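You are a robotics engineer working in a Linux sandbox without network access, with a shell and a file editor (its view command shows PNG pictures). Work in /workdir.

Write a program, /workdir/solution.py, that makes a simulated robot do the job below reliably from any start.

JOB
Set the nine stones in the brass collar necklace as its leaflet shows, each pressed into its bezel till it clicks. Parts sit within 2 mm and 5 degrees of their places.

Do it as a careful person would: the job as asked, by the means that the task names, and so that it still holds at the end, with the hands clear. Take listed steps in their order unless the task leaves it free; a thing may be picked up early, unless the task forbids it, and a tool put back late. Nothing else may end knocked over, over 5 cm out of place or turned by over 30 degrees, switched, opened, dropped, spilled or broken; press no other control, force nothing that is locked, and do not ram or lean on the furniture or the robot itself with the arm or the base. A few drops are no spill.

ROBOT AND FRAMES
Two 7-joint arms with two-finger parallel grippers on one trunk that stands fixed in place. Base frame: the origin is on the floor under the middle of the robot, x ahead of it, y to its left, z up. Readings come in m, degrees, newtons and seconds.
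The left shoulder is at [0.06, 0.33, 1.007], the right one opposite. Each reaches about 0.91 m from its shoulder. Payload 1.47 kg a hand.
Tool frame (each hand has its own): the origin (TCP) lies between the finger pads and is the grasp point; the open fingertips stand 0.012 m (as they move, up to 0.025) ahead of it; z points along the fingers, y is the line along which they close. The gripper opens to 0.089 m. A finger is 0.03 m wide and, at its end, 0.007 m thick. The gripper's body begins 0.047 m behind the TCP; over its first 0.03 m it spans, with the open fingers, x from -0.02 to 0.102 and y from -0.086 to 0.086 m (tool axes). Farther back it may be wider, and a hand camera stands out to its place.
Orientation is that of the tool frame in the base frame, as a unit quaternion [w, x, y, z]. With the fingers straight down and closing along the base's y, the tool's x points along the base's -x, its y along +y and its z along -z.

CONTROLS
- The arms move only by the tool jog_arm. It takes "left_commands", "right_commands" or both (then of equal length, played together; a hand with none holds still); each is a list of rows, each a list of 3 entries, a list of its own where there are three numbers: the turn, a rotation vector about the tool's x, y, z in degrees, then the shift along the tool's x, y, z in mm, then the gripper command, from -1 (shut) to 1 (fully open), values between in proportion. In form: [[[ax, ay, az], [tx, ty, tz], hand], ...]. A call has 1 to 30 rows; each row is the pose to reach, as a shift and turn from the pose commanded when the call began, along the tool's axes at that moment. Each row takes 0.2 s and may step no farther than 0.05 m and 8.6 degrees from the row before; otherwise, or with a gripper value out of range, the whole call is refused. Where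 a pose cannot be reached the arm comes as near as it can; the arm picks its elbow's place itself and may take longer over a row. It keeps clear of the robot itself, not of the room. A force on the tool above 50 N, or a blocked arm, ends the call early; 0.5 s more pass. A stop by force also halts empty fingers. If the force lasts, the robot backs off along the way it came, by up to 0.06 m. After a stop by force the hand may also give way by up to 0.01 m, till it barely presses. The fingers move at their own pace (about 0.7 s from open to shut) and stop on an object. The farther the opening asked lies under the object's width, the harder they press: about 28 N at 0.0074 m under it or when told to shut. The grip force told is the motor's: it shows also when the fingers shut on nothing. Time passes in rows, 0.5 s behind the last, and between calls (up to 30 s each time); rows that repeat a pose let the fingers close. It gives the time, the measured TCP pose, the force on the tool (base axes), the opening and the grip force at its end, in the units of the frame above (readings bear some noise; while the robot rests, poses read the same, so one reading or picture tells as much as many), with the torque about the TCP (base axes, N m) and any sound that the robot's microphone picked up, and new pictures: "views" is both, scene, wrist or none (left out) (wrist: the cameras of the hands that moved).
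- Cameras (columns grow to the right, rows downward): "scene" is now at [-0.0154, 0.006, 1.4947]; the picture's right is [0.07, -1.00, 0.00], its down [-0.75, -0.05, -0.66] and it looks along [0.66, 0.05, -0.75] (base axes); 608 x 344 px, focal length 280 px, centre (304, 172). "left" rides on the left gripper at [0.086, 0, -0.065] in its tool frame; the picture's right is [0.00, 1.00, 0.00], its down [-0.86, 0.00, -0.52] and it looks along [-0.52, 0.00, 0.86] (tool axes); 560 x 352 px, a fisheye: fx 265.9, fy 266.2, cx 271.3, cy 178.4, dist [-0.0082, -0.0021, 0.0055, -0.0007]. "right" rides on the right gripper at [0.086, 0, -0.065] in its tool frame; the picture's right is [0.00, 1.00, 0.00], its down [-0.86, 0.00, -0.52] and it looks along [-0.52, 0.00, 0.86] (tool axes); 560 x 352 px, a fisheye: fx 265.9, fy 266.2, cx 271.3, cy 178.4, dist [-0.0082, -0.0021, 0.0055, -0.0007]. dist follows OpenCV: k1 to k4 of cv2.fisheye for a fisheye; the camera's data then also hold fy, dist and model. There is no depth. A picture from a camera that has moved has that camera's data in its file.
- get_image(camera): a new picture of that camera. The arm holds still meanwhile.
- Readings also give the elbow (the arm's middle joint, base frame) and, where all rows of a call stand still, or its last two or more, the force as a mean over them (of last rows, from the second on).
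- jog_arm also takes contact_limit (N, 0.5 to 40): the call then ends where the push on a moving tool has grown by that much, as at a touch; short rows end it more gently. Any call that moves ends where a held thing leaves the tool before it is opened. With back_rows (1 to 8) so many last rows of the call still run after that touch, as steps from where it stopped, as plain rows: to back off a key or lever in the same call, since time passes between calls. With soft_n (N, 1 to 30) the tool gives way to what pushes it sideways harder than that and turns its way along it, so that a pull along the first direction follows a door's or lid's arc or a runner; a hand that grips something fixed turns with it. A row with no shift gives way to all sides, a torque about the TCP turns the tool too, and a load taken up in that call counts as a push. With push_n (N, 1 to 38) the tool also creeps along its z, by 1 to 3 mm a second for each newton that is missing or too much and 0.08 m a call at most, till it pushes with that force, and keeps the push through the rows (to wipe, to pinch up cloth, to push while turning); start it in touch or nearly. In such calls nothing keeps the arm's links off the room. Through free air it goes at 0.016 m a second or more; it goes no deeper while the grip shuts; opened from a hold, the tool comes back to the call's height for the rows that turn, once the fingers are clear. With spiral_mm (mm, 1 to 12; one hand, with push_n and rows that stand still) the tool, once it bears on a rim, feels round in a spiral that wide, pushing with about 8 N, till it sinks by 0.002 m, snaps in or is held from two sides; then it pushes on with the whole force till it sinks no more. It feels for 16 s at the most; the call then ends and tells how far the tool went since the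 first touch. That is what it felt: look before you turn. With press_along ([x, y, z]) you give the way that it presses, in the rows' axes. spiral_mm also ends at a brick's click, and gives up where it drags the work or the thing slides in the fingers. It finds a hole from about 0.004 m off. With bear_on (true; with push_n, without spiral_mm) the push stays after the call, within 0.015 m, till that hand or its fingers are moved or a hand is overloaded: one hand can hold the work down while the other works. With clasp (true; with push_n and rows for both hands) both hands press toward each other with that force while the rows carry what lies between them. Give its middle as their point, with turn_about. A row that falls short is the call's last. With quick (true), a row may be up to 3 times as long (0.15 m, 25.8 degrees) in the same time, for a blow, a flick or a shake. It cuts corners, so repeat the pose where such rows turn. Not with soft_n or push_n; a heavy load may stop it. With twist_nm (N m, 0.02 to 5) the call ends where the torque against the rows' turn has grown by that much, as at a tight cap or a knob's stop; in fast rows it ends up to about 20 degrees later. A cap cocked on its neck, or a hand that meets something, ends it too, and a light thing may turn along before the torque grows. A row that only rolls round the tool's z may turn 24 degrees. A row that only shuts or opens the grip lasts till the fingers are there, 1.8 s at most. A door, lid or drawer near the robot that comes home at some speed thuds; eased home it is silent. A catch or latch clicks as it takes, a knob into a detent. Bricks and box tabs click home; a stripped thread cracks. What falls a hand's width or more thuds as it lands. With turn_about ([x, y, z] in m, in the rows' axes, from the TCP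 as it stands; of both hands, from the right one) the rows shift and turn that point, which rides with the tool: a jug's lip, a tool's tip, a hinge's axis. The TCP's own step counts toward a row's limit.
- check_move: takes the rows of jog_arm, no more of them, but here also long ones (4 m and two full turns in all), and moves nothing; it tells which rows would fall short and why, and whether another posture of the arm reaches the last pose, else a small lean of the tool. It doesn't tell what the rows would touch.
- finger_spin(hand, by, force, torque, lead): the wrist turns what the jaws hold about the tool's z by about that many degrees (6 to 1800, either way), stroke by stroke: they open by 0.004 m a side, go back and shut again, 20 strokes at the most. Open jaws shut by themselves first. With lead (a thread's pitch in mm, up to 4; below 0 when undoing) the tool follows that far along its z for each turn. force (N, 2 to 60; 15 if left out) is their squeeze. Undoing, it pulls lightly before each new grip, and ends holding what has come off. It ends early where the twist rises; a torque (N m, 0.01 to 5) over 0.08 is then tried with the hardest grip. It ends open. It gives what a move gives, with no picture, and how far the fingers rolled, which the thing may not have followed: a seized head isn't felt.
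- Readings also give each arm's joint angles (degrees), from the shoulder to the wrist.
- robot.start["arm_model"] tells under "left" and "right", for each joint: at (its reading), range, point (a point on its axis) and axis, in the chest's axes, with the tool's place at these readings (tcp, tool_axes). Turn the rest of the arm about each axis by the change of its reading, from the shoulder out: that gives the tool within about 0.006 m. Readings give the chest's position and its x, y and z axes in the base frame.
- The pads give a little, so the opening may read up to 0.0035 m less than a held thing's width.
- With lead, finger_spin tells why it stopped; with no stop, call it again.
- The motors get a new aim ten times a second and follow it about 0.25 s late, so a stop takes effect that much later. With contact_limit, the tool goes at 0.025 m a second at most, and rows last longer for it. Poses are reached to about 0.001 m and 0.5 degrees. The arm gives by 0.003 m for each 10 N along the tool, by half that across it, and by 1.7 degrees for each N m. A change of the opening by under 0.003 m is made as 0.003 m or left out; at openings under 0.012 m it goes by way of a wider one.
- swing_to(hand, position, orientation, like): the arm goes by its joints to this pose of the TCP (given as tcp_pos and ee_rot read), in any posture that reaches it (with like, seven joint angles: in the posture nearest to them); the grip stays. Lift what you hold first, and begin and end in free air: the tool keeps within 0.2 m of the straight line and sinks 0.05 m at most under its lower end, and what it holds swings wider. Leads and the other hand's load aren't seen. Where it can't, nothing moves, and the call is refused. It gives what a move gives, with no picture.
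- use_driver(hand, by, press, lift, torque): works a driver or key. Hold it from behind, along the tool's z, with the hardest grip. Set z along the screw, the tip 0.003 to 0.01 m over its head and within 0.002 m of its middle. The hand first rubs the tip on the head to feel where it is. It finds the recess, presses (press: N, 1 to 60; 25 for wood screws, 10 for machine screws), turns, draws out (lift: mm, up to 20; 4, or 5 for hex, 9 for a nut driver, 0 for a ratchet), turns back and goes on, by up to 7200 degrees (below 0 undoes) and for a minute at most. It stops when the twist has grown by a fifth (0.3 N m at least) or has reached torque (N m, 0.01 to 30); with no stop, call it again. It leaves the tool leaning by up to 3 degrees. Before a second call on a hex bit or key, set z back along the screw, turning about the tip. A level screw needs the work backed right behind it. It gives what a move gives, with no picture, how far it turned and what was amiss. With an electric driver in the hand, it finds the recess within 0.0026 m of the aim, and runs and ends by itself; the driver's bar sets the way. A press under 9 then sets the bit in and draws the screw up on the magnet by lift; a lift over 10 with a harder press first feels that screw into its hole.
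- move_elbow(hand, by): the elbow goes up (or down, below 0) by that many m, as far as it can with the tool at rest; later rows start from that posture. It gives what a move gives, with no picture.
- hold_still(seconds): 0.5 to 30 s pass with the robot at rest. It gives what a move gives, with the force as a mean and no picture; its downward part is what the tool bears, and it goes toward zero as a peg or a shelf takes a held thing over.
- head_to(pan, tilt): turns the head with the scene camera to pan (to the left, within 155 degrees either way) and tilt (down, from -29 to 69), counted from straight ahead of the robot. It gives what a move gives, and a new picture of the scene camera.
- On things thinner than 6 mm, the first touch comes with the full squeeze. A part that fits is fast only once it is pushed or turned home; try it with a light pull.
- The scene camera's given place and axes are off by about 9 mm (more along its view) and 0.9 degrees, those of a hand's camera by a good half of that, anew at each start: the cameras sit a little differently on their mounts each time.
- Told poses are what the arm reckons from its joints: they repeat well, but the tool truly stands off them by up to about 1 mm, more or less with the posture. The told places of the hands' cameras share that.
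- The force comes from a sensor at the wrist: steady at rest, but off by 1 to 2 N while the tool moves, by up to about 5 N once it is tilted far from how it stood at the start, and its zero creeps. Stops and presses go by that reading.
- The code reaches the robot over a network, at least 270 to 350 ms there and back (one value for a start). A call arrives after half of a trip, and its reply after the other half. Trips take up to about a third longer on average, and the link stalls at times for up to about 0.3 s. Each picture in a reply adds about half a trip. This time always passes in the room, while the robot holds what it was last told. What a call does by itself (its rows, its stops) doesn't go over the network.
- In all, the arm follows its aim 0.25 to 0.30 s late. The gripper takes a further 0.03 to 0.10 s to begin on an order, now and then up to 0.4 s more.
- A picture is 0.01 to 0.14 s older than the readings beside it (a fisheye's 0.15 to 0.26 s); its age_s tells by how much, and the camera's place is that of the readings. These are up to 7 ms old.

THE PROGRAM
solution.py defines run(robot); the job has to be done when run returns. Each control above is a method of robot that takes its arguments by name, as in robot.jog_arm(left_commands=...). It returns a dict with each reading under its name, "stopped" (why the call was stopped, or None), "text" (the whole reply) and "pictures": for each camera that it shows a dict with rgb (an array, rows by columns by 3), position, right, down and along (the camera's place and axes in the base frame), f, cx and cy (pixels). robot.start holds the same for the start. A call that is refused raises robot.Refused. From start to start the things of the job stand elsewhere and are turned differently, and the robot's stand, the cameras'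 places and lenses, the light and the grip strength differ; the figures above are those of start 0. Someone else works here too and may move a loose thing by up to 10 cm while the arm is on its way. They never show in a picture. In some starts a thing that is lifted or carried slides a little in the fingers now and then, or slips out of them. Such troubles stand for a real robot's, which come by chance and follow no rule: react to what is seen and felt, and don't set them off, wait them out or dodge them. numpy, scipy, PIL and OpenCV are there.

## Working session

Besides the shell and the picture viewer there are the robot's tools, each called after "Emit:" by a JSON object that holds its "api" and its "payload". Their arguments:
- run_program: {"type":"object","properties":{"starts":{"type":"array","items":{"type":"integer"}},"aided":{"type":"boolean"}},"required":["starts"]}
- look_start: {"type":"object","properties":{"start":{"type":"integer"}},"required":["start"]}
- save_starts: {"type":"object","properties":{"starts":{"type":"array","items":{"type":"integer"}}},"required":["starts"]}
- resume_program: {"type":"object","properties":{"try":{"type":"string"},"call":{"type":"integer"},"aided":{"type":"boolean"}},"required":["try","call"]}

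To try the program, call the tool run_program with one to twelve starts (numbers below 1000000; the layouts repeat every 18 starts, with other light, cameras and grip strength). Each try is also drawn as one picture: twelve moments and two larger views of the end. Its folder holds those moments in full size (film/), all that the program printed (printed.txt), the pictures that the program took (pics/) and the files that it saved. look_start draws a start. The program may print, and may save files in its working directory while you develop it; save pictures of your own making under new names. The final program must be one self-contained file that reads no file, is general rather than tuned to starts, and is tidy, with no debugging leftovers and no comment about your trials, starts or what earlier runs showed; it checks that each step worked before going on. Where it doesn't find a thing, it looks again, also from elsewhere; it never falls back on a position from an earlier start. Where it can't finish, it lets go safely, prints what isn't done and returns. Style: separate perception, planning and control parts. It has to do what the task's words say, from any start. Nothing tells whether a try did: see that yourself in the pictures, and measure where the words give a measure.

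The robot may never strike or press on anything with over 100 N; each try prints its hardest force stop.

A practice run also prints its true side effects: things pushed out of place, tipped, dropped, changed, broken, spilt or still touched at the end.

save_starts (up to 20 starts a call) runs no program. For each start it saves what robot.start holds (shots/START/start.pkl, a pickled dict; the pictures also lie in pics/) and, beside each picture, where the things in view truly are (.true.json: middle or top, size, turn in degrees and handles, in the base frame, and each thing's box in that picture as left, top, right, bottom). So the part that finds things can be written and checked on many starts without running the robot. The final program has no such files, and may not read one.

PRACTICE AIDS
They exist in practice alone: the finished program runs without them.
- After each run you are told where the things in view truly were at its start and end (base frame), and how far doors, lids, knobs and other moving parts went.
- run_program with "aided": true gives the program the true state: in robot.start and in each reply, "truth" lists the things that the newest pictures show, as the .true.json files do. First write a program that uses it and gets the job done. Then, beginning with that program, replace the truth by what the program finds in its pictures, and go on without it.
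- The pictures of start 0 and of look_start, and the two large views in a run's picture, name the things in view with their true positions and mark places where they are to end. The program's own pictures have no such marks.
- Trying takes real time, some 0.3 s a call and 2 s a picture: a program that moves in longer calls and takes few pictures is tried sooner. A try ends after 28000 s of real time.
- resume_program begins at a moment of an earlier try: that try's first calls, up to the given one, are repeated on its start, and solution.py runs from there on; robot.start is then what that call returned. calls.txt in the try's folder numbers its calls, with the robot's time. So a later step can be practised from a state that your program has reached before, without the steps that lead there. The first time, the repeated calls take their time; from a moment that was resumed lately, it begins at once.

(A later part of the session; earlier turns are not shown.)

```bash
cd /workdir && cat src/a_head.py src/b_things.py src/g_control.py
```

```text
"""Set the nine stones in the brass collar necklace, in the order of its leaflet.

Parts: knowledge of the things, perception, planning, control, and the job itself.
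Lengths are in metres and angles in degrees, unless a name says otherwise.
"""
from contextlib import suppress
from copy import copy
from dataclasses import dataclass
from itertools import combinations, product

import cv2
import numpy as np
from scipy import ndimage
from scipy.spatial.transform import Rotation

MM = 0.001
UP = np.array([0.0, 0.0, 1.0])


def rot_z(angle):
    return Rotation.from_euler("z", angle, degrees=True).as_matrix()


def rot_y(angle):
    return Rotation.from_euler("y", angle, degrees=True).as_matrix()


def rot_vec(radians):
    return Rotation.from_rotvec(radians).as_matrix()


def unit(v):
    return v / (np.linalg.norm(v, axis=-1, keepdims=True) + 1e-12)


def wrap(angle, period=360.0):
    return (angle + period / 2) % period - period / 2


def heading(v):
    return np.degrees(np.arctan2(v[1], v[0]))


@dataclass
class Pose:
    """A frame in the base frame: its origin and, as columns, its axes."""
    origin: np.ndarray
    axes: np.ndarray

    def place(self, points):
        return np.asarray(points) @ self.axes.T + self.origin

    def local(self, points):
        return (np.asarray(points) - self.origin) @ self.axes

    def times(self, other):
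        return Pose(self.place(other.origin), self.axes @ other.axes)

    def inverse(self):
        return Pose(-self.origin @ self.axes, self.axes.T)

    def nudged(self, step):
        """Shifted by step[:3] and turned about its origin by step[3:6] (radians), in base axes."""
        return Pose(self.origin + step[:3], rot_vec(step[3:6]) @ self.axes)

    def shifted(self, shift):
        return Pose(self.origin + shift, self.axes)

    @property
    def yaw(self):
        return heading(self.axes[:, 1]) - 90.0

    @property
    def tilt(self):
        return np.degrees(np.arccos(np.clip(self.axes[2, 2], -1, 1)))


# ======================================================================================
# The things: sizes and shapes
# ======================================================================================

TABLE_Z = 0.740
BOARD_HEIGHT = 6 * MM
PLATE_HEIGHT = 32 * MM          # top of the collar's plate over the table

# The collar's frame lies in the top of the plate, at the middle of its arc; y points to the opening.
ARC_RADIUS = 97.5 * MM
ARC_END = 101.0
PLATE_THICKNESS = 0.2 * MM
PAD_DEPTH = 1.5 * MM            # the dark pad under the plate's top
RIM_HEIGHT = 4.5 * MM
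PROUD = 1 * MM                  # a stone in its bezel stands this much higher till it clicks
BLOCK_CENTRE = np.array([0.0, -39.4 * MM])
BLOCK_HALF = np.array([135 * MM, 87.5 * MM])


def block_middle(collar):
    return collar.place(np.append(BLOCK_CENTRE, 0))


def over_block(collar, points, margin=0.0):
    return np.all(abs(collar.local(points)[..., :2] - BLOCK_CENTRE) < BLOCK_HALF + margin, -1)


def plate_half_width(angle):
    return (16.2 + 6.5 * np.exp(-(angle / 17.2) ** 2)) * MM


def on_arc(angle, radius=ARC_RADIUS):
    a = np.radians(angle)
    return np.stack([radius * np.sin(a), -radius * np.cos(a), np.zeros_like(a * radius)], -1)


def on_plate(collar, points, margin=0.0):
    x, y, _ = np.moveaxis(collar.local(points), -1, 0)
    angle = np.degrees(np.arctan2(x, -y))
    return (abs(np.hypot(x, y) - ARC_RADIUS) < plate_half_width(angle) + margin) & (abs(angle) < ARC_END + 5)


def on_open_pad(collar, place):
    return bool(over_block(collar, place, -15 * MM) and not on_plate(collar, place, 15 * MM))


def resting_levels(collar, place):
    """The heights of the surfaces that a stone can lie on at this place."""
    if on_open_pad(collar, place):
        return [collar.origin[2] - PAD_DEPTH]
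    if over_block(collar, place):
        return [collar.origin[2] + z for z in (-PAD_DEPTH, PROUD, RIM_HEIGHT)]
    return [TABLE_Z, TABLE_Z + BOARD_HEIGHT]


def plate_outline():
    """Points round the plate's edge and their outward normals."""
    angles = np.arange(-98.0, 98.1, 2.0)
    points, normals = [], []
    for side in (1, -1):
        here, ahead = (on_arc(a, ARC_RADIUS + side * plate_half_width(a)) for a in (angles, angles + 0.01))
        points.append(here)
        normals.append(side * np.cross(unit(ahead - here), UP))
        radii = ARC_RADIUS + np.linspace(-13, 13, 9) * MM
        points.append(on_arc(np.full(9, side * ARC_END), radii))
        normals.append(np.tile(unit(on_arc(side * (ARC_END + 90.0))), (9, 1)))
    return np.vstack(points), np.vstack(normals)


STONE_HEIGHT = 15 * MM
STONE_WALL = 9 * MM             # straight wall over the flat base; the dome sits on it
# Height over the base and width, as a part of the whole, of the rings that make up a stone.
STONE_RINGS = [(0.0, 0.92), (1.0, 1.0), (9.0, 1.0), (10.3, 0.976), (11.5, 0.91), (12.5, 0.815),
               (13.4, 0.68), (14.2, 0.5), (14.8, 0.26), (15.0, 0.05)]


@dataclass(eq=False)
class Kind:
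    """A kind of stone. Its frame lies in the middle of its box, z toward the dome, y along its length."""
    name: str
    half: tuple                 # half width and half length
    cut: str
    bezel_angles: tuple         # where its bezels lie on the arc

    def __post_init__(self):
        a, b = self.half
        if self.cut == "square":
            short = a - 2 * MM
            girdle = np.array([[sx * x, sy * y] for sx in (1, -1) for sy in (1, -1)
                               for x, y in ((a, short), (short, a))])
        else:
            t = np.radians(np.arange(0, 360, 10))
            girdle = np.c_[a * np.cos(t), b * np.sin(t)]
        self.points = np.vstack([np.c_[girdle * scale, np.full(len(girdle), z * MM - STONE_HEIGHT / 2)]
                                 for z, scale in STONE_RINGS])
        self.symmetry = {"round": None, "oval": 180.0, "square": 90.0}[self.cut]

    def extent(self, direction):
        """How far the stone reaches from its middle along directions given in its own axes."""
        return (np.asarray(direction) @ self.points.T).max(-1)


# In the order of the leaflet's steps.
KINDS = [Kind("purple", (13.5 * MM, 18.8 * MM), "oval", (0.0,)),
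         Kind("pink", (11.2 * MM, 11.2 * MM), "round", (24.5, -24.5)),
         Kind("green", (9.0 * MM, 13.5 * MM), "oval", (46.1, -46.1)),
         Kind("white", (11.2 * MM, 11.2 * MM), "round", (67.0, -67.0)),
         Kind("red", (9.0 * MM, 9.0 * MM), "square", (88.0, -88.0))]
KIND = {kind.name: kind for kind in KINDS}


@dataclass
class Stone:
    kind: Kind
    pose: Pose
    flat: bool = False          # it lies on its base, on a level surface

    def reach(self, direction):
        return self.kind.extent(direction @ self.pose.axes)

    def width(self, direction):
        return self.reach(direction) + self.reach(-direction)

    @property
    def lowest(self):
        return self.pose.origin[2] - self.reach(-UP)


def seat(collar, angle):
    """The pose of a stone that is set in the bezel at this angle."""
    return Pose(collar.place(on_arc(angle) + UP * STONE_HEIGHT / 2), rot_z(collar.yaw))


LEAFLET_WIDTH = 0.42
LEAFLET_HEIGHT = 0.265
LEAFLET_LEAN = 30.0


# ======================================================================================
# Control
# ======================================================================================

TOUCH = 4.0                     # newtons
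BRISK, GENTLE = 5 * MM, 1.3 * MM        # for each row of a move that may end in a touch
PRESS_FORCES = (5, 10, 16, 22, 28, 34, 40, 45, 47)
STIFFNESS = 1.7 / MM            # of the arm, downward (N/m)
SIDE_GIVE = 0.25 * MM           # of the arm, sideways (m/N)
SWING_Z = TABLE_Z + 0.125       # fingertips; from here up the hand may sink as it does in a swing
PARKED_JOINTS = (-25.0, -28.0, 0.0, 139.0, 0.0, 69.0, -130.0)
TOUCHED = "as much as was asked"


class Trouble(Exception):
    """A step did not work; the job looks again and goes on from what it sees."""


class Arm:
    """One arm with its gripper and its camera."""

    def __init__(self, robot, side):
        self.robot, self.side = robot, side
        self.reply = robot.start
        self.aim = self.tool                # the pose that the arm is told to hold
        self.adrift = False                 # that pose is known only from a reading
        self.grip = 1.0
        self.mount = np.zeros(6)
        self.clicks = 0

    def read(self, name):
        return np.array(self.reply[f"{self.side}_{name}"], float)

    @property
    def tool(self):
        w, x, y, z = self.read("ee_rot")
        return Pose(self.read("tcp_pos"), Rotation.from_quat([x, y, z, w]).as_matrix())

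    @property
    def stance(self):
        return stance_of(self.tool)

    @property
    def opening(self):
        return float(self.read("opening"))

    @property
    def holding(self):
        return self.grip == -1.0 and self.opening > 9 * MM

    @property
    def parked(self):
        return np.linalg.norm(self.stance.tip - parking(self.side).tip) < 0.02

    @property
    def twisted(self):
        """The upper arm has rolled so far, or the wrist has so flipped, that it takes a wide swing to undo."""
        joints = self.read("joint angles")
        return abs(joints[2]) > 75 or abs(joints[4]) > 135 or joints[5] < -10

    def call(self, control, **arguments):
        """One call that moves the arm; gives the reason if it was stopped."""
        try:
            self.reply = control(**arguments)
        except self.robot.Refused as refusal:
            raise Trouble(f"a move was refused: {refusal}") from refusal
        self.clicks += any(line.startswith("heard") and ("snap" in line or "click" in line)
                           for line in self.reply["text"].splitlines())
        return self.reply["stopped"]

    def jog(self, poses, **options):
        rows = [[Rotation.from_matrix(self.aim.axes.T @ pose.axes).as_rotvec(degrees=True).tolist(),
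                 (self.aim.local(pose.origin) / MM).tolist(), self.grip] for pose in poses]
        stopped = self.call(self.robot.jog_arm, **{f"{self.side}_commands": rows}, **options)
        if stopped and TOUCHED in stopped:
            self.aim = poses[-1].shifted(UP * (self.tool.origin - poses[-1].origin))
        elif stopped or "out of reach" in self.reply["text"]:
            self.aim, self.adrift = self.tool, True
        else:
            self.aim = poses[-1]
        return stopped

    def follow(self, stances):
        poses = [stance.tool for stance in stances + stances[-1:]]
        for first in range(0, len(poses), 25):
            stopped = self.jog(poses[first:first + 25])
            if stopped:
                raise Trouble(stopped)
        self.confirm(stances[-1])

    def stands_at(self, stance, slack):
        return np.linalg.norm(self.stance.tip - stance.tip) < slack and abs(self.tool.axes - stance.axes).max() < 0.05

    def confirm(self, stance):
        """In free air: see that the hand has come there, and count the next move from where it reads."""
        if not self.stands_at(stance, 6 * MM):
            self.jog([self.aim] * 6)
        if not self.stands_at(stance, 12 * MM):
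            self.aim, self.adrift = self.tool, True
            raise Trouble(f"the {self.side} arm fell short")
        self.aim = Pose(self.tool.origin, self.aim.axes)

    def beside(self, goal):
        """The goal with its yaw counted the short way round from the present one."""
        yaw = stance_of(self.aim).yaw
        return Stance(goal.tip, yaw + wrap(goal.yaw - yaw), goal.lean)

    def move(self, goal):
        self.follow(between(stance_of(self.aim), self.beside(goal), 20 * MM))

    def rise(self, z):
        if stance_of(self.aim).tip[2] < z - 2 * MM:
            self.move(stance_of(self.aim).at_least(z))

    def swing(self, pose, joints):
        """Go to a pose by the joints, in the posture nearest to these; this also fixes the aim anew."""
        x, y, z, w = Rotation.from_matrix(pose.axes).as_quat().tolist()
        with suppress(Trouble):
            self.adrift = bool(self.call(self.robot.swing_to, hand=self.side, position=pose.origin.tolist(),
                                         orientation=[w, x, y, z], like=[float(angle) for angle in joints]))
            self.aim = self.tool if self.adrift else pose

    def untwist(self, obstacles):
        """Go aside, where there is room, and swing into the usual posture."""
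        with suppress(Trouble):
            self.travel(parking(self.side), SWING_Z, obstacles)
        with suppress(Trouble):
            self.rise(parking(self.side).tip[2])
        self.swing(parking(self.side).tool, PARKED_JOINTS)

    def straighten(self):
        """In free air: bring the elbow, which wanders off as the hand turns, back up."""
        if abs(self.read("joint angles")[2]) > 30:
            self.adrift |= bool(self.call(self.robot.move_elbow, hand=self.side, by=0.3))
        if abs(self.read("joint angles")[2]) > 30 and not self.twisted:
            with suppress(Trouble):
                self.rise(SWING_Z)
                turn, lift, roll, *others = self.read("joint angles")
                self.swing(self.aim, [wrap(turn + roll), lift * np.cos(np.radians(roll)), 0.0] + others)
        if self.adrift:
            self.aim = self.tool
            self.swing(self.aim, self.read("joint angles"))

    def travel(self, goal, travel_z, obstacles):
        start = stance_of(self.aim)
        goal = unwound(self.side, start, self.read("joint angles")[6], goal)
        self.follow(route(self.side, start, goal, travel_z, self.opening, obstacles))

    def feel(self, goal, pace):
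        """Get in line with the goal, then go straight down or up to it; says whether a touch ended the move."""
        goal = self.beside(goal)
        for _ in range(4):
            start, before = stance_of(self.aim), self.tool.origin
            height = start.tip[2] - goal.tip[2]
            in_line = goal.shifted(UP * height)
            stances = between(start, in_line) + between(in_line, goal, max(pace, abs(height) / 24))
            stopped = self.jog([stance.tool for stance in stances + [goal]], contact_limit=TOUCH)
            if not stopped:
                self.confirm(goal)
                return False
            if TOUCHED not in stopped:
                raise Trouble(stopped)
            if np.linalg.norm(self.tool.origin - before) < 0.8 * MM:
                break
        return True

    def touch_down(self, stance, above=7 * MM, below=7 * MM):
        """Come down on something that is expected at this stance; gives the height of the touch over it, or None."""
        if self.feel(stance.shifted(UP * above), BRISK) or self.feel(stance.shifted(-UP * below), GENTLE):
            return self.stance.tip[2] - stance.tip[2]
        return None

    def set_opening(self, opening):
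        """An opening of 0 shuts the fingers with their full force."""
        grip = float(np.clip(2 * opening / FULL_OPENING - 1, -1, 1))
        if grip != self.grip:
            self.grip = grip
            self.jog([self.aim] * 3)

    def press(self):
        """Push straight down from a touch, harder step by step, till it clicks; then ease off."""
        clicks, start, rest, force = self.clicks, self.aim, self.read("ft_force"), np.zeros(3)
        slack = self.aim.origin - self.tool.origin
        for goal in PRESS_FORCES:
            stretch = self.aim.origin - self.tool.origin - slack + SIDE_GIVE * force * [1, 1, 0]
            if force[2] > 0.45 * goal:
                stretch *= goal / force[2]
            else:
                stretch -= UP * (goal - force[2]) / STIFFNESS
            step = self.tool.origin + slack + stretch - self.aim.origin
            step *= min(1.0, 6 * MM / np.linalg.norm(step))
            if self.jog([self.aim.shifted(step * part) for part in (0.33, 0.67, 1, 1, 1)]):
                return
            force = self.read("ft_force") - rest
            if self.clicks > clicks:
                break
        self.jog([start, start.shifted(UP * 5 * MM)])

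    def fingers(self):
        """The corners of the boxes that hold the fingers, in the base frame."""
        return self.tool.place(box_corners(hand_boxes(self.opening)[FINGERS]))

    def look(self):
        return View(self.robot.get_image(camera=self.side)["pictures"][self.side], self.mount)
```

```bash
cd /workdir && cat src/e_plan.py src/f_grasp.py
```

```text
# ======================================================================================
# Planning
# ======================================================================================

DOWN = np.diag([-1.0, 1.0, -1.0])
TIP = 25 * MM                   # nearly shut fingertips ahead of the TCP
FULL_OPENING = 88.8 * MM
FINGER_HALF = 15 * MM
CAMERA_PLACE = np.array([0.086, 0.0, -0.065])
CAMERA_ALONG = np.array([-0.518, 0.0, 0.856])
SHOULDER = {"left": np.array([0.06, 0.33, 1.007]), "right": np.array([0.06, -0.33, 1.007])}
HANDED = {"left": 1, "right": -1}
UPPER_ARM, FOREARM, WRIST_OFFSET, HAND_LENGTH = 0.2977, 0.3512, 0.076, 0.247
FOREARM_CRANK = np.radians(12.8)
LONGEST_STRETCH, EASY_STRETCH, SHORTEST_STRETCH = 0.640, 0.615, 0.20
LEAST_BEND, MOST_TWIST = 22.0, 105.0        # beyond these the wrist flips over


@dataclass
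class Stance:
    """A pose of the hand with its closing line level. A positive lean lifts the camera's side."""
    tip: np.ndarray
    yaw: float
    lean: float = 0.0

    @property
    def axes(self):
        return rot_z(self.yaw) @ rot_y(self.lean) @ DOWN

    @property
    def tool(self):
        axes = self.axes
        return Pose(self.tip - TIP * axes[:, 2], axes)

    def shifted(self, shift):
        return Stance(self.tip + shift, self.yaw, self.lean)

    def at_least(self, z):
        return self.shifted(max(z - self.tip[2], 0.0) * UP)

    def toward(self, other, part):
        return Stance(self.tip + part * (other.tip - self.tip), self.yaw + part * (other.yaw - self.yaw),
                      self.lean + part * (other.lean - self.lean))


def stance_of(tool):
    yaw = heading(tool.axes[:, 1]) - 90.0
    along = rot_z(-yaw) @ tool.axes[:, 2]
    return Stance(tool.place([0, 0, TIP]), yaw, np.degrees(np.arctan2(-along[0], -along[2])))


def looking_at(target, distance, yaw, lean):
    axes = Stance(target, yaw, lean).axes
    return Stance(target - axes @ (CAMERA_ALONG * distance + CAMERA_PLACE - [0, 0, TIP]), yaw, lean)


# ---------------------------------------------------------------------------- reach

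def posture(side, stance):
    """With the elbow up: the shoulder-to-wrist distance, the wrist's bend, the last joint's angle, the forearm's twist."""
    tool = stance.tool
    x, _, z = tool.axes.T
    flange = tool.origin - HAND_LENGTH * z - SHOULDER[side]
    forearm = unit(flange)
    for _ in range(8):
        outward = unit(forearm - (forearm @ z) * z)
        wrist = flange - WRIST_OFFSET * outward
        stretch = np.linalg.norm(wrist)
        cosine = (FOREARM ** 2 + stretch ** 2 - UPPER_ARM ** 2) / (2 * FOREARM * stretch)
        slope = np.arcsin(wrist[2] / stretch) - np.arccos(np.clip(cosine, -1, 1)) - FOREARM_CRANK
        forearm = unit(forearm + np.append(unit(wrist[:2]) * np.cos(slope), np.sin(slope)))
    roll = np.degrees(np.arctan2(np.cross(x, outward) @ z, x @ outward))
    twist = np.arccos(np.clip(unit(np.cross(forearm, z)) @ unit(np.cross(UP, forearm)), -1, 1))
    return stretch, np.degrees(np.arccos(forearm @ z)), HANDED[side] * roll, np.degrees(twist)


def strain(side, stance):
    """0 for an easy stance, more near the arm's limits, infinite beyond them."""
    stretch, bend, roll, twist = posture(side, stance)
    if not SHORTEST_STRETCH < stretch < LONGEST_STRETCH or bend < LEAST_BEND or twist > MOST_TWIST or abs(roll) > 160:
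        return np.inf
    return (max(stretch - EASY_STRETCH, 0) / 0.02) ** 2 + (max(abs(roll) - 120, 0) / 40) ** 2 \
        + (max(35 - bend, 0) / 13) ** 2 + (max(twist - 70, 0) / 20) ** 2


# ---------------------------------------------------------------------------- clearance

BODY, FINGERS = slice(0, 5), slice(5, None)         # of the hand's boxes


def finger_reach(opening):
    """How far the fingertips, which swing on links, stand ahead of the TCP."""
    return np.sqrt((55 * MM) ** 2 - (opening / 2 - 8.9 * MM) ** 2) - 30 * MM


def hand_boxes(opening):
    """Low and high corners of boxes, in the tool frame, that hold the hand."""
    gap = opening / 2 / MM
    tip = finger_reach(opening) / MM
    boxes = [[(-25, -62, -77), (25, 62, -47)], [(-38, -62, -160), (38, 62, -77)], [(-60, -20, -125), (-38, 20, -77)],
             [(25, -20, -120), (104, 20, -50)], [(-50, -50, -300), (50, 50, -160)]]
    for width, thickness, low, high in ((15, 7, -25, 0), (12, 13, -45, -11), (16, 28, -60, -42), (16, 48, -95, -55)):
        boxes.append([(-width, gap, tip + low), (width, gap + thickness, tip + high)])
        boxes.append([(-width, -gap - thickness, tip + low), (width, -gap, tip + high)])
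    return np.array(boxes, float) * MM


def box_corners(boxes):
    choice = np.array([[i, j, k] for i in (0, 1) for j in (0, 1) for k in (0, 1)])
    return boxes[:, choice, np.arange(3)]


def distance_to(boxes, points):
    outside = np.maximum(np.maximum(boxes[:, 0] - points[:, None], points[:, None] - boxes[:, 1]), 0)
    return np.sqrt((outside ** 2).sum(-1).min(-1))


def clearance(stance, opening, obstacles, parts=slice(None)):
    """The least distance (45 mm at most) between the hand and the obstacle points; 0 where one is in it."""
    points = stance.tool.local(obstacles)
    points = points[(abs(points[:, :2]).max(1) < 0.15) & (points[:, 2] < 0.07)]
    return distance_to(hand_boxes(opening)[parts], points).min(initial=45 * MM)


def lowest_corner(stance, opening, parts):
    return stance.tool.place(box_corners(hand_boxes(opening)[parts]))[..., 2].min()


def leaflet_points(leaflet):
    """Points on the leaflet's face; its frame lies in the middle of its foot, x pointing away."""
    y, z = np.meshgrid(np.linspace(-0.52, 0.52, 31) * LEAFLET_WIDTH, np.linspace(0, LEAFLET_HEIGHT, 19))
    return leaflet.place(np.c_[z.ravel() * np.tan(np.radians(LEAFLET_LEAN)), y.ravel(), z.ravel()])


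def fence_points(mat):
    """Points along the bench on both sides of the mat, where other things may stand."""
    low, high = mat.min(0), mat.max(0)
    return np.array(list(product(np.arange(low[0], high[0], 0.015), (low[1] - 0.07, high[1] + 0.07),
                                 (TABLE_Z + 0.05, TABLE_Z + 0.065))))


# ---------------------------------------------------------------------------- routes

def between(start, end, step=0.04, turn=8.0):
    """Stances from after `start` to `end`, none farther from the last than one row may go."""
    angle = np.hypot(end.yaw - start.yaw, end.lean - start.lean)
    count = int(max(1, np.ceil(np.linalg.norm(end.tip - start.tip) / step), np.ceil(angle / turn)))
    return [start.toward(end, k / count) for k in range(1, count + 1)]


def unwound(side, start, roll, goal):
    """The goal with its yaw counted on from the start the way round that the last joint allows."""
    swing = heading(goal.tip - SHOULDER[side]) - heading(start.tip - SHOULDER[side])
    turn = HANDED[side] * (posture(side, goal)[2] - roll) + swing
    return Stance(goal.tip, start.yaw + turn + wrap(goal.yaw - start.yaw - turn), goal.lean)


def route(side, start, goal, travel_z, opening, obstacles):
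    """Stances that lead up, across and down; across upright or nearer to the shoulder where it is tight."""
    def high(stance):
        return stance.at_least(travel_z + FINGER_HALF * abs(np.sin(np.radians(stance.lean))))

    def drawn_in(stance, by, upright):
        offset = (stance.tip - SHOULDER[side]) * [1, 1, 0]
        by = np.clip(np.linalg.norm(offset) - 0.42, 0, by)
        return Stance(stance.tip - unit(offset) * by + UP * by * 0.2, stance.yaw, 0.0 if upright else stance.lean)

    def margin(stance):
        stretch, bend, _, twist = posture(side, stance)
        return min(clearance(stance, opening, obstacles) - 0.012, LONGEST_STRETCH - stretch,
                   min(bend - LEAST_BEND, MOST_TWIST - twist) * 2 * MM)

    first, last = high(start), high(goal)
    best = (-np.inf, None)
    for by, upright in product((0.0, 0.04, 0.08, 0.13, 0.2), (False, True)):
        detour = [drawn_in(first, by, upright), drawn_in(last, by, upright)] if by or upright else []
        corners = [first] + detour + [last]
        across = [s for a, b in zip(corners, corners[1:]) for s in between(a, b)]
        room = [margin(stance) for stance in [first] + across]
        score = min(room) - min(room[0], room[-1], 0.0)
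        if score > best[0]:
            best = (score, across)
        if score > -1 * MM:
            break
    rise = between(start, first, 0.025) if first.tip[2] > start.tip[2] + MM else []
    sink = between(last, goal, 0.025) if last.tip[2] > goal.tip[2] else []
    return rise + ([first] if rise else []) + best[1] + ([last] if sink else []) + sink


# ---------------------------------------------------------------------------- where to look from

def parking(side):
    return Stance(np.array([0.36, 0.47 * HANDED[side], 0.97]), 75.0 * HANDED[side])


def best_stances(side, make, yaws, leans, obstacles, opening=FULL_OPENING, price=lambda yaw, lean: 0.0):
    """Of the stances make(yaw, lean), the set that is easiest to reach and clear of the obstacles."""
    best = (np.inf, None)
    for lean in leans:
        for yaw in yaws:
            stances = make(yaw, lean)
            cost = price(yaw, lean)
            for stance in stances:
                cost += strain(side, stance) if cost < best[0] else 0
            if cost < best[0]:
                room = min(clearance(stance, opening, obstacles) for stance in stances)
                cost += np.inf if room < 8 * MM else (max(0.02 - room, 0) / 0.01) ** 2
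                best = min(best, (cost, stances), key=lambda option: option[0])
    return best[1]


def view_near(side, target, distance, yaw, lean, obstacles):
    """A stance that looks at the target, as nearly from the way asked as can be."""
    def make(y, l):
        aim = looking_at(target, distance, y, l)
        offset = (aim.tip - SHOULDER[side]) * [1, 1, 0]
        excess = np.clip(posture(side, aim)[0] - EASY_STRETCH, 0, 0.12)
        return [aim.shifted(-unit(offset) * excess)]

    found = best_stances(side, make, yaw + np.array([0, 15, -15, 30, -30, 50, -50, 75, -75]),
                         lean + np.array([0, -10, 10]), obstacles,
                         price=lambda y, l: ((y - yaw) / 30) ** 2 + ((l - lean) / 12) ** 2)
    return found[0] if found else None


def sees(stance, place, opening, radius=22 * MM):
    """Whether a ball at this place lies well inside the picture and clear of the fingers."""
    ray = stance.tool.local(place) - CAMERA_PLACE
    depth, sideways, downward = ray @ CAMERA_ALONG, ray[1], ray @ np.cross(CAMERA_ALONG, [0, 1, 0])
    if abs(np.degrees(np.arctan2(downward, np.hypot(depth, sideways)))) > 24 or abs(sideways) > depth:
        return False
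    parts = np.linspace(0.3, 1.0, 12)
    return bool(np.all(distance_to(hand_boxes(opening)[FINGERS], CAMERA_PLACE + parts[:, None] * ray) > parts * radius))


def stone_views(side, place, yaw_now, obstacles):
    """Three stances, turned alike, that see a stone from well different sides."""
    shifts = np.array([(x, y, 0) for x in (-45, -15, 20, 55) for y in (-95, -55, 0, 55, 95)]) * MM
    turns = sorted(product(np.arange(0.0, 360.0, 24.0), (0.0, -12.0, 12.0)),
                   key=lambda turn: abs(wrap(turn[0] - yaw_now)) + 5 * abs(turn[1]))
    above = np.append(place[:2], max(place[2] + 34 * MM, TABLE_Z + PLATE_HEIGHT + STONE_HEIGHT + 5 * MM))
    best = (0.0, None)
    for yaw, lean in turns:
        options = [Stance(above + rot_z(yaw) @ shift + UP * 0.4 * abs(lean) * MM, yaw, lean) for shift in shifts]
        options = [s for s in options if sees(s, place, FULL_OPENING) and strain(side, s) < 1.3
                   and clearance(s, FULL_OPENING, obstacles) > 10 * MM]
        rays = [unit(s.tool.place(CAMERA_PLACE) - place) for s in options]
        for trio in combinations(range(len(options)), 3):
            spread = abs(np.linalg.det([rays[i] for i in trio]))
            if spread > best[0]:
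                best = (spread, [options[i] for i in trio])
        if best[0] > 0.55:
            break
    return best[1] and sorted(best[1], key=lambda s: s.tip @ s.axes[:, 1])


# ---------------------------------------------------------------------------- grips

GRIP_HEIGHT = 4 * MM            # lower edge of the fingers over a flat stone's base: over the rim, under the dome
CORNER = 5 * MM                 # leaning fingers hold a stone this near to their low corner
PLAY = 10 * MM                  # the fingers come down this much wider than the stone
RELEASE_PLAY = 5 * MM
LEVEL_LEANS = (0, 6, -6, 12, -12, 18, -18, 24, -24, 30)
ALL_LEANS = np.arange(-30, 67, 6)
LONGEST_FALL = 5 * MM           # of a stone that is let go where steeply leaning fingers touch the pad
PAD_SPOTS = np.array([(0, -25, 0), (35, -10, 0), (-35, -10, 0), (0, 15, 0)]) * MM


@dataclass
class Carry:
    """How a hand takes a stone, and at what lean it puts it down: in a bezel, or else on the pad."""
    cost: float
    side: str
    pick: Stance
    put: Stance
    into_bezel: bool


def block_points(collar):
    x, y = np.meshgrid(np.linspace(-1, 1, 28), np.linspace(-1, 1, 19))
    top = np.c_[np.c_[x.ravel(), y.ravel()] * BLOCK_HALF + BLOCK_CENTRE, np.zeros(x.size)]
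    edge = top[np.maximum(abs(x), abs(y)).ravel() == 1]
    return collar.place(np.vstack([top, edge - UP * 10 * MM, edge - UP * 20 * MM]))


def sighting_points(sighting):
    """Points round a stone whose turn is not known."""
    ring = unit(on_arc(np.arange(0.0, 360.0, 30.0))) * max(sighting.kind.half)
    return sighting.place + np.vstack([ring, 0.7 * ring + UP * 7 * MM, [UP * 9 * MM]])


def without_floor(obstacles, place, floor_z):
    """The obstacles less the bit of surface that the fingers are meant to come down to."""
    near = np.linalg.norm(obstacles[:, :2] - place[:2], axis=1) < 40 * MM
    return obstacles[~(near & (obstacles[:, 2] < floor_z + 3 * MM))]


def awkwardness(side, stance, opening, obstacles):
    """The cost of working in a stance; infinite where it is out of reach or the hand does not fit."""
    cost = max(strain(side, stance), strain(side, stance.shifted(UP * 50 * MM)))
    if not np.isfinite(cost):
        return cost
    body = min(clearance(stance, opening, obstacles, BODY), lowest_corner(stance, opening, BODY) - TABLE_Z - BOARD_HEIGHT)
    fingers = clearance(stance, opening, obstacles, FINGERS)
    if body < 6 * MM or fingers < 1 * MM:
        return np.inf
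    return cost + (max(18 * MM - body, 0) / (7 * MM)) ** 2 + (max(6 * MM - fingers, 0) / (3 * MM)) ** 2


def flat_grip(stone, yaw, lean):
    """The stance that holds a flat stone by its wall."""
    axes = Stance(stone.pose.origin, yaw, lean).axes
    height = GRIP_HEIGHT + CORNER / 2 * abs(np.tan(np.radians(lean))) - STONE_HEIGHT / 2
    return Stance(stone.pose.origin + UP * height + axes[:, 0] * np.sign(lean) * (FINGER_HALF - CORNER)
                  + axes[:, 2] * (TIP - finger_reach(stone.width(axes[:, 1]))), yaw, lean)


def bringing(held, place, yaw, lean):
    """The stance that brings a held stone (its pose in the tool frame) to a place."""
    probe = Stance(np.zeros(3), yaw, lean)
    return probe.shifted(place - probe.tool.place(held.origin))


def setting_stances(kind, held, lean, target):
    """The stances that bring a held, level stone onto its seat, for each way round that it fits."""
    own_yaw = Stance(np.zeros(3), 0.0, lean).tool.times(held).yaw
    return [bringing(held, target.origin, target.yaw - own_yaw + spin, lean)
            for spin in np.arange(0.0, 360.0, kind.symmetry or 15.0)]


def best_setting(side, kind, held, lean, seats, obstacles):
    """Cost and stance of the easiest way to set a held stone. seats: angle to pose."""
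    opening = Stone(kind, held).width(np.array([0.0, 1.0, 0.0])) + RELEASE_PLAY
    best = (np.inf, None)
    for target in seats.values():
        nearby = without_floor(obstacles, target.origin, target.origin[2] - STONE_HEIGHT / 2)
        farther = HANDED[side] * (np.mean([pose.origin[1] for pose in seats.values()]) - target.origin[1])
        for stance in setting_stances(kind, held, lean, target):
            cost = 1.5 * (farther > 0) + awkwardness(side, stance, opening, nearby)
            if cost < best[0]:
                best = (cost, stance)
    return best


def plan_setting(side, stone, seats, obstacles):
    """The best carry of a flat stone straight into a bezel, or None."""
    kind = stone.kind
    nearby = without_floor(obstacles, stone.pose.origin, stone.lowest + PAD_DEPTH)
    if kind.cut == "oval":
        ways = [(0.0, (90.0, 270.0)), (4.0, (0.0, 180.0))]          # across its width, or else its length
    else:
        ways = [(0.0, np.arange(0.0, 360.0, kind.symmetry or 15.0))]
    best = None
    for price, turns, lean in sorted(((price + (lean / 12) ** 2, turns, lean) for price, turns in ways
                                      for lean in LEVEL_LEANS), key=lambda way: way[0]):
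        if best and price >= best.cost:
            break
        picks = [flat_grip(stone, stone.pose.yaw + turn, lean) for turn in turns]
        costs = [awkwardness(side, pick, stone.width(pick.axes[:, 1]) + PLAY, nearby) for pick in picks]
        if np.isfinite(min(costs)):
            pick = picks[np.argmin(costs)]
            cost, put = best_setting(side, kind, pick.tool.inverse().times(stone.pose), lean, seats, obstacles)
            if price + min(costs) + cost < (best.cost if best else np.inf):
                best = Carry(price + min(costs) + cost, side, pick, put, True)
    return best


def grip_price(stone, closing):
    """How far closing along this line is from a stable grip on the stone's wall."""
    x, y, z = closing @ stone.pose.axes
    angle = np.arctan2(y, x)
    price = (np.degrees(np.arcsin(min(abs(z), 1.0))) / 9) ** 2
    if stone.kind.cut != "round":
        price += 1.5 * np.sin(2 * angle) ** 2
    return price + 0.7 * (stone.kind.cut == "oval") * np.sin(angle) ** 2


def landing_price(before, after):
    """How well a stone comes on by being let go of like this: onto its base, or from its dome onto its side."""
    tilt = after.pose.tilt
    if before.pose.tilt < 50:
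        return (tilt / 12) ** 2 if tilt < 32 else np.inf
    if tilt < 40:
        return (tilt / 25) ** 2
    if before.pose.tilt > 120 and 74 < tilt < 98:
        return 3 + ((tilt - 86) / 10) ** 2 + (after.reach(-UP) - after.kind.half[0]) / MM
    return 40.0 if abs(tilt - before.pose.tilt) < 2 else np.inf


def slanted_grip(stone, turned, yaw, pick_lean, put_lean, floor_z):
    """Price and stance of a grip on the wall that keeps the fingers' corners off the floor at both leans."""
    wall = np.array([0.0, 0.0, 5 * MM - STONE_HEIGHT / 2])
    axes = Stance(wall, yaw, pick_lean).axes
    along, fall = np.array(list(product(np.linspace(-11, 11, 12) * MM, np.linspace(0, LONGEST_FALL, 5)))).T
    depth = np.full(len(along), 4.5 * MM)
    for height, lean in ((stone.pose.place(wall)[2] - floor_z, pick_lean),
                         (turned.pose.place(wall)[2] - turned.lowest + fall, put_lean)):
        sine, cosine = np.sin(np.radians(lean)), np.cos(np.radians(lean))
        depth = np.minimum(depth, (height - FINGER_HALF * abs(sine) - along * sine) / cosine)
    hold = np.minimum(depth + 3 * MM * abs(stone.pose.axes[:, 2] @ axes[:, 2]), FINGER_HALF - abs(along))
    price = np.where(hold < 2.5 * MM, np.inf, (np.maximum(6 * MM - hold, 0) / (1.5 * MM)) ** 2 + (fall / (3 * MM)) ** 2)
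    best = np.argmin(price - (hold - 0.02 * abs(along)))
    if not np.isfinite(price[best]):
        return np.inf, None
    closing = axes[:, 1]
    middle = stone.pose.place(wall)
    middle += closing * ((stone.pose.origin - middle) @ closing + (stone.reach(closing) - stone.reach(-closing)) / 2)
    tip = middle - axes[:, 0] * along[best] + axes[:, 2] * (depth[best] + TIP - finger_reach(stone.width(closing)))
    return price[best], Stance(tip, yaw, pick_lean)


def best_laying(side, kind, held, lean, spot, collar, obstacles):
    """Cost and stance for laying a held stone on the pad, turned so that it is easy to go on from there."""
    stone = Stone(kind, Stance(spot, 0.0, lean).tool.times(held))
    opening = stone.width(np.array([0.0, 1.0, 0.0])) + PLAY
    place = spot + UP * max(stone.reach(-UP), stone.pose.origin[2] - lowest_corner(Stance(spot, 0.0, lean), opening, FINGERS))
    nearby = without_floor(obstacles, spot, spot[2] + PAD_DEPTH)
    best = (np.inf, None)
    for yaw in np.arange(0.0, 360.0, 15.0):
        stance = bringing(held, place, yaw, lean)
        if stone.pose.tilt > 50:
            cost = min(strain(side, Stance(stance.tip, yaw, -12.0)), 5)
        else:
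            cost = (wrap(stone.pose.yaw + yaw - collar.yaw, kind.symmetry) / 60) ** 2 if kind.symmetry else 0.0
        if cost < best[0]:
            best = min(best, (cost + awkwardness(side, stance, opening, nearby), stance), key=lambda option: option[0])
    return best


def floors_round(stone, collar):
    """How low the fingers may go beside a stone: over all that it may lean on, or else down to where it lies."""
    if on_open_pad(collar, stone.pose.origin):
        return [collar.origin[2] - PAD_DEPTH + 1 * MM]
    highest = max(resting_levels(collar, stone.pose.origin))
    return [highest + 1 * MM] + [stone.lowest + 1 * MM] * bool(stone.lowest < highest - 2 * MM)


def plan_relaying(side, stone, floor_z, spot, collar, obstacles):
    """The best carry onto the pad, which brings the stone nearer to lying flat, or None."""
    options = []
    for yaw in stone.pose.yaw + np.arange(0.0, 360.0, 10.0):
        for_grip = grip_price(stone, rot_z(yaw)[:, 1])
        for turn in (0,) if stone.flat else np.arange(-96, 97, 6):
            turned = Stone(stone.kind, Pose(stone.pose.origin, rot_y(turn) @ rot_z(-yaw) @ stone.pose.axes))
            price = for_grip + landing_price(stone, turned)
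            options += [(price + (lean / 20) ** 2 + ((lean + turn) / 40) ** 2, yaw, lean, turn, turned)
                        for lean in ALL_LEANS if lean + turn in ALL_LEANS and price < 60]
    nearby = without_floor(obstacles, stone.pose.origin, floor_z)
    best, layings = None, {}
    for price, yaw, lean, turn, turned in sorted(options, key=lambda option: option[0]):
        if best and price >= best.cost:
            break
        extra, pick = (0.0, flat_grip(stone, yaw, lean)) if stone.flat and -24 <= lean <= 30 else \
            slanted_grip(stone, turned, yaw, lean, lean + turn, floor_z)
        if pick is None or layings.get(lean + turn, (0.0,))[0] == np.inf:
            continue
        price += extra + awkwardness(side, pick, stone.width(pick.axes[:, 1]) + PLAY, nearby)
        if price < (best.cost if best else np.inf):
            held = pick.tool.inverse().times(stone.pose)
            layings[lean + turn] = cost, put = best_laying(side, stone.kind, held, lean + turn, spot, collar, obstacles)
            if price + cost < (best.cost if best else np.inf):
                best = Carry(price + cost, side, pick, put, False)
    return best


def pressing(target, yaw, lean):
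    """The stance in which the shut fingertips, or their lowest edge, touch the top of a stone on its seat."""
    top = Stance(target.origin + UP * (STONE_HEIGHT / 2 + PROUD), yaw, lean)
    return top.shifted(top.axes[:, 0] * np.sign(lean) * (FINGER_HALF - 1.5 * MM) + top.axes[:, 2] * (TIP - finger_reach(0.0))
                       + UP * 1.5 * MM * abs(np.sin(np.radians(lean))))


def best_pressing(side, target, yaw_now, obstacles):
    nearby = obstacles[obstacles[:, 2] > target.origin[2] + STONE_HEIGHT]
    best = (np.inf, None)
    for price, turn, lean in sorted(((turn / 120) ** 2 + (lean / 12) ** 2, turn, lean)
                                    for turn in range(-180, 180, 20) for lean in LEVEL_LEANS):
        if price < best[0]:
            stance = pressing(target, yaw_now + turn, lean)
            best = min(best, (price + awkwardness(side, stance, 0.0, nearby), stance), key=lambda option: option[0])
    return best[1]
```

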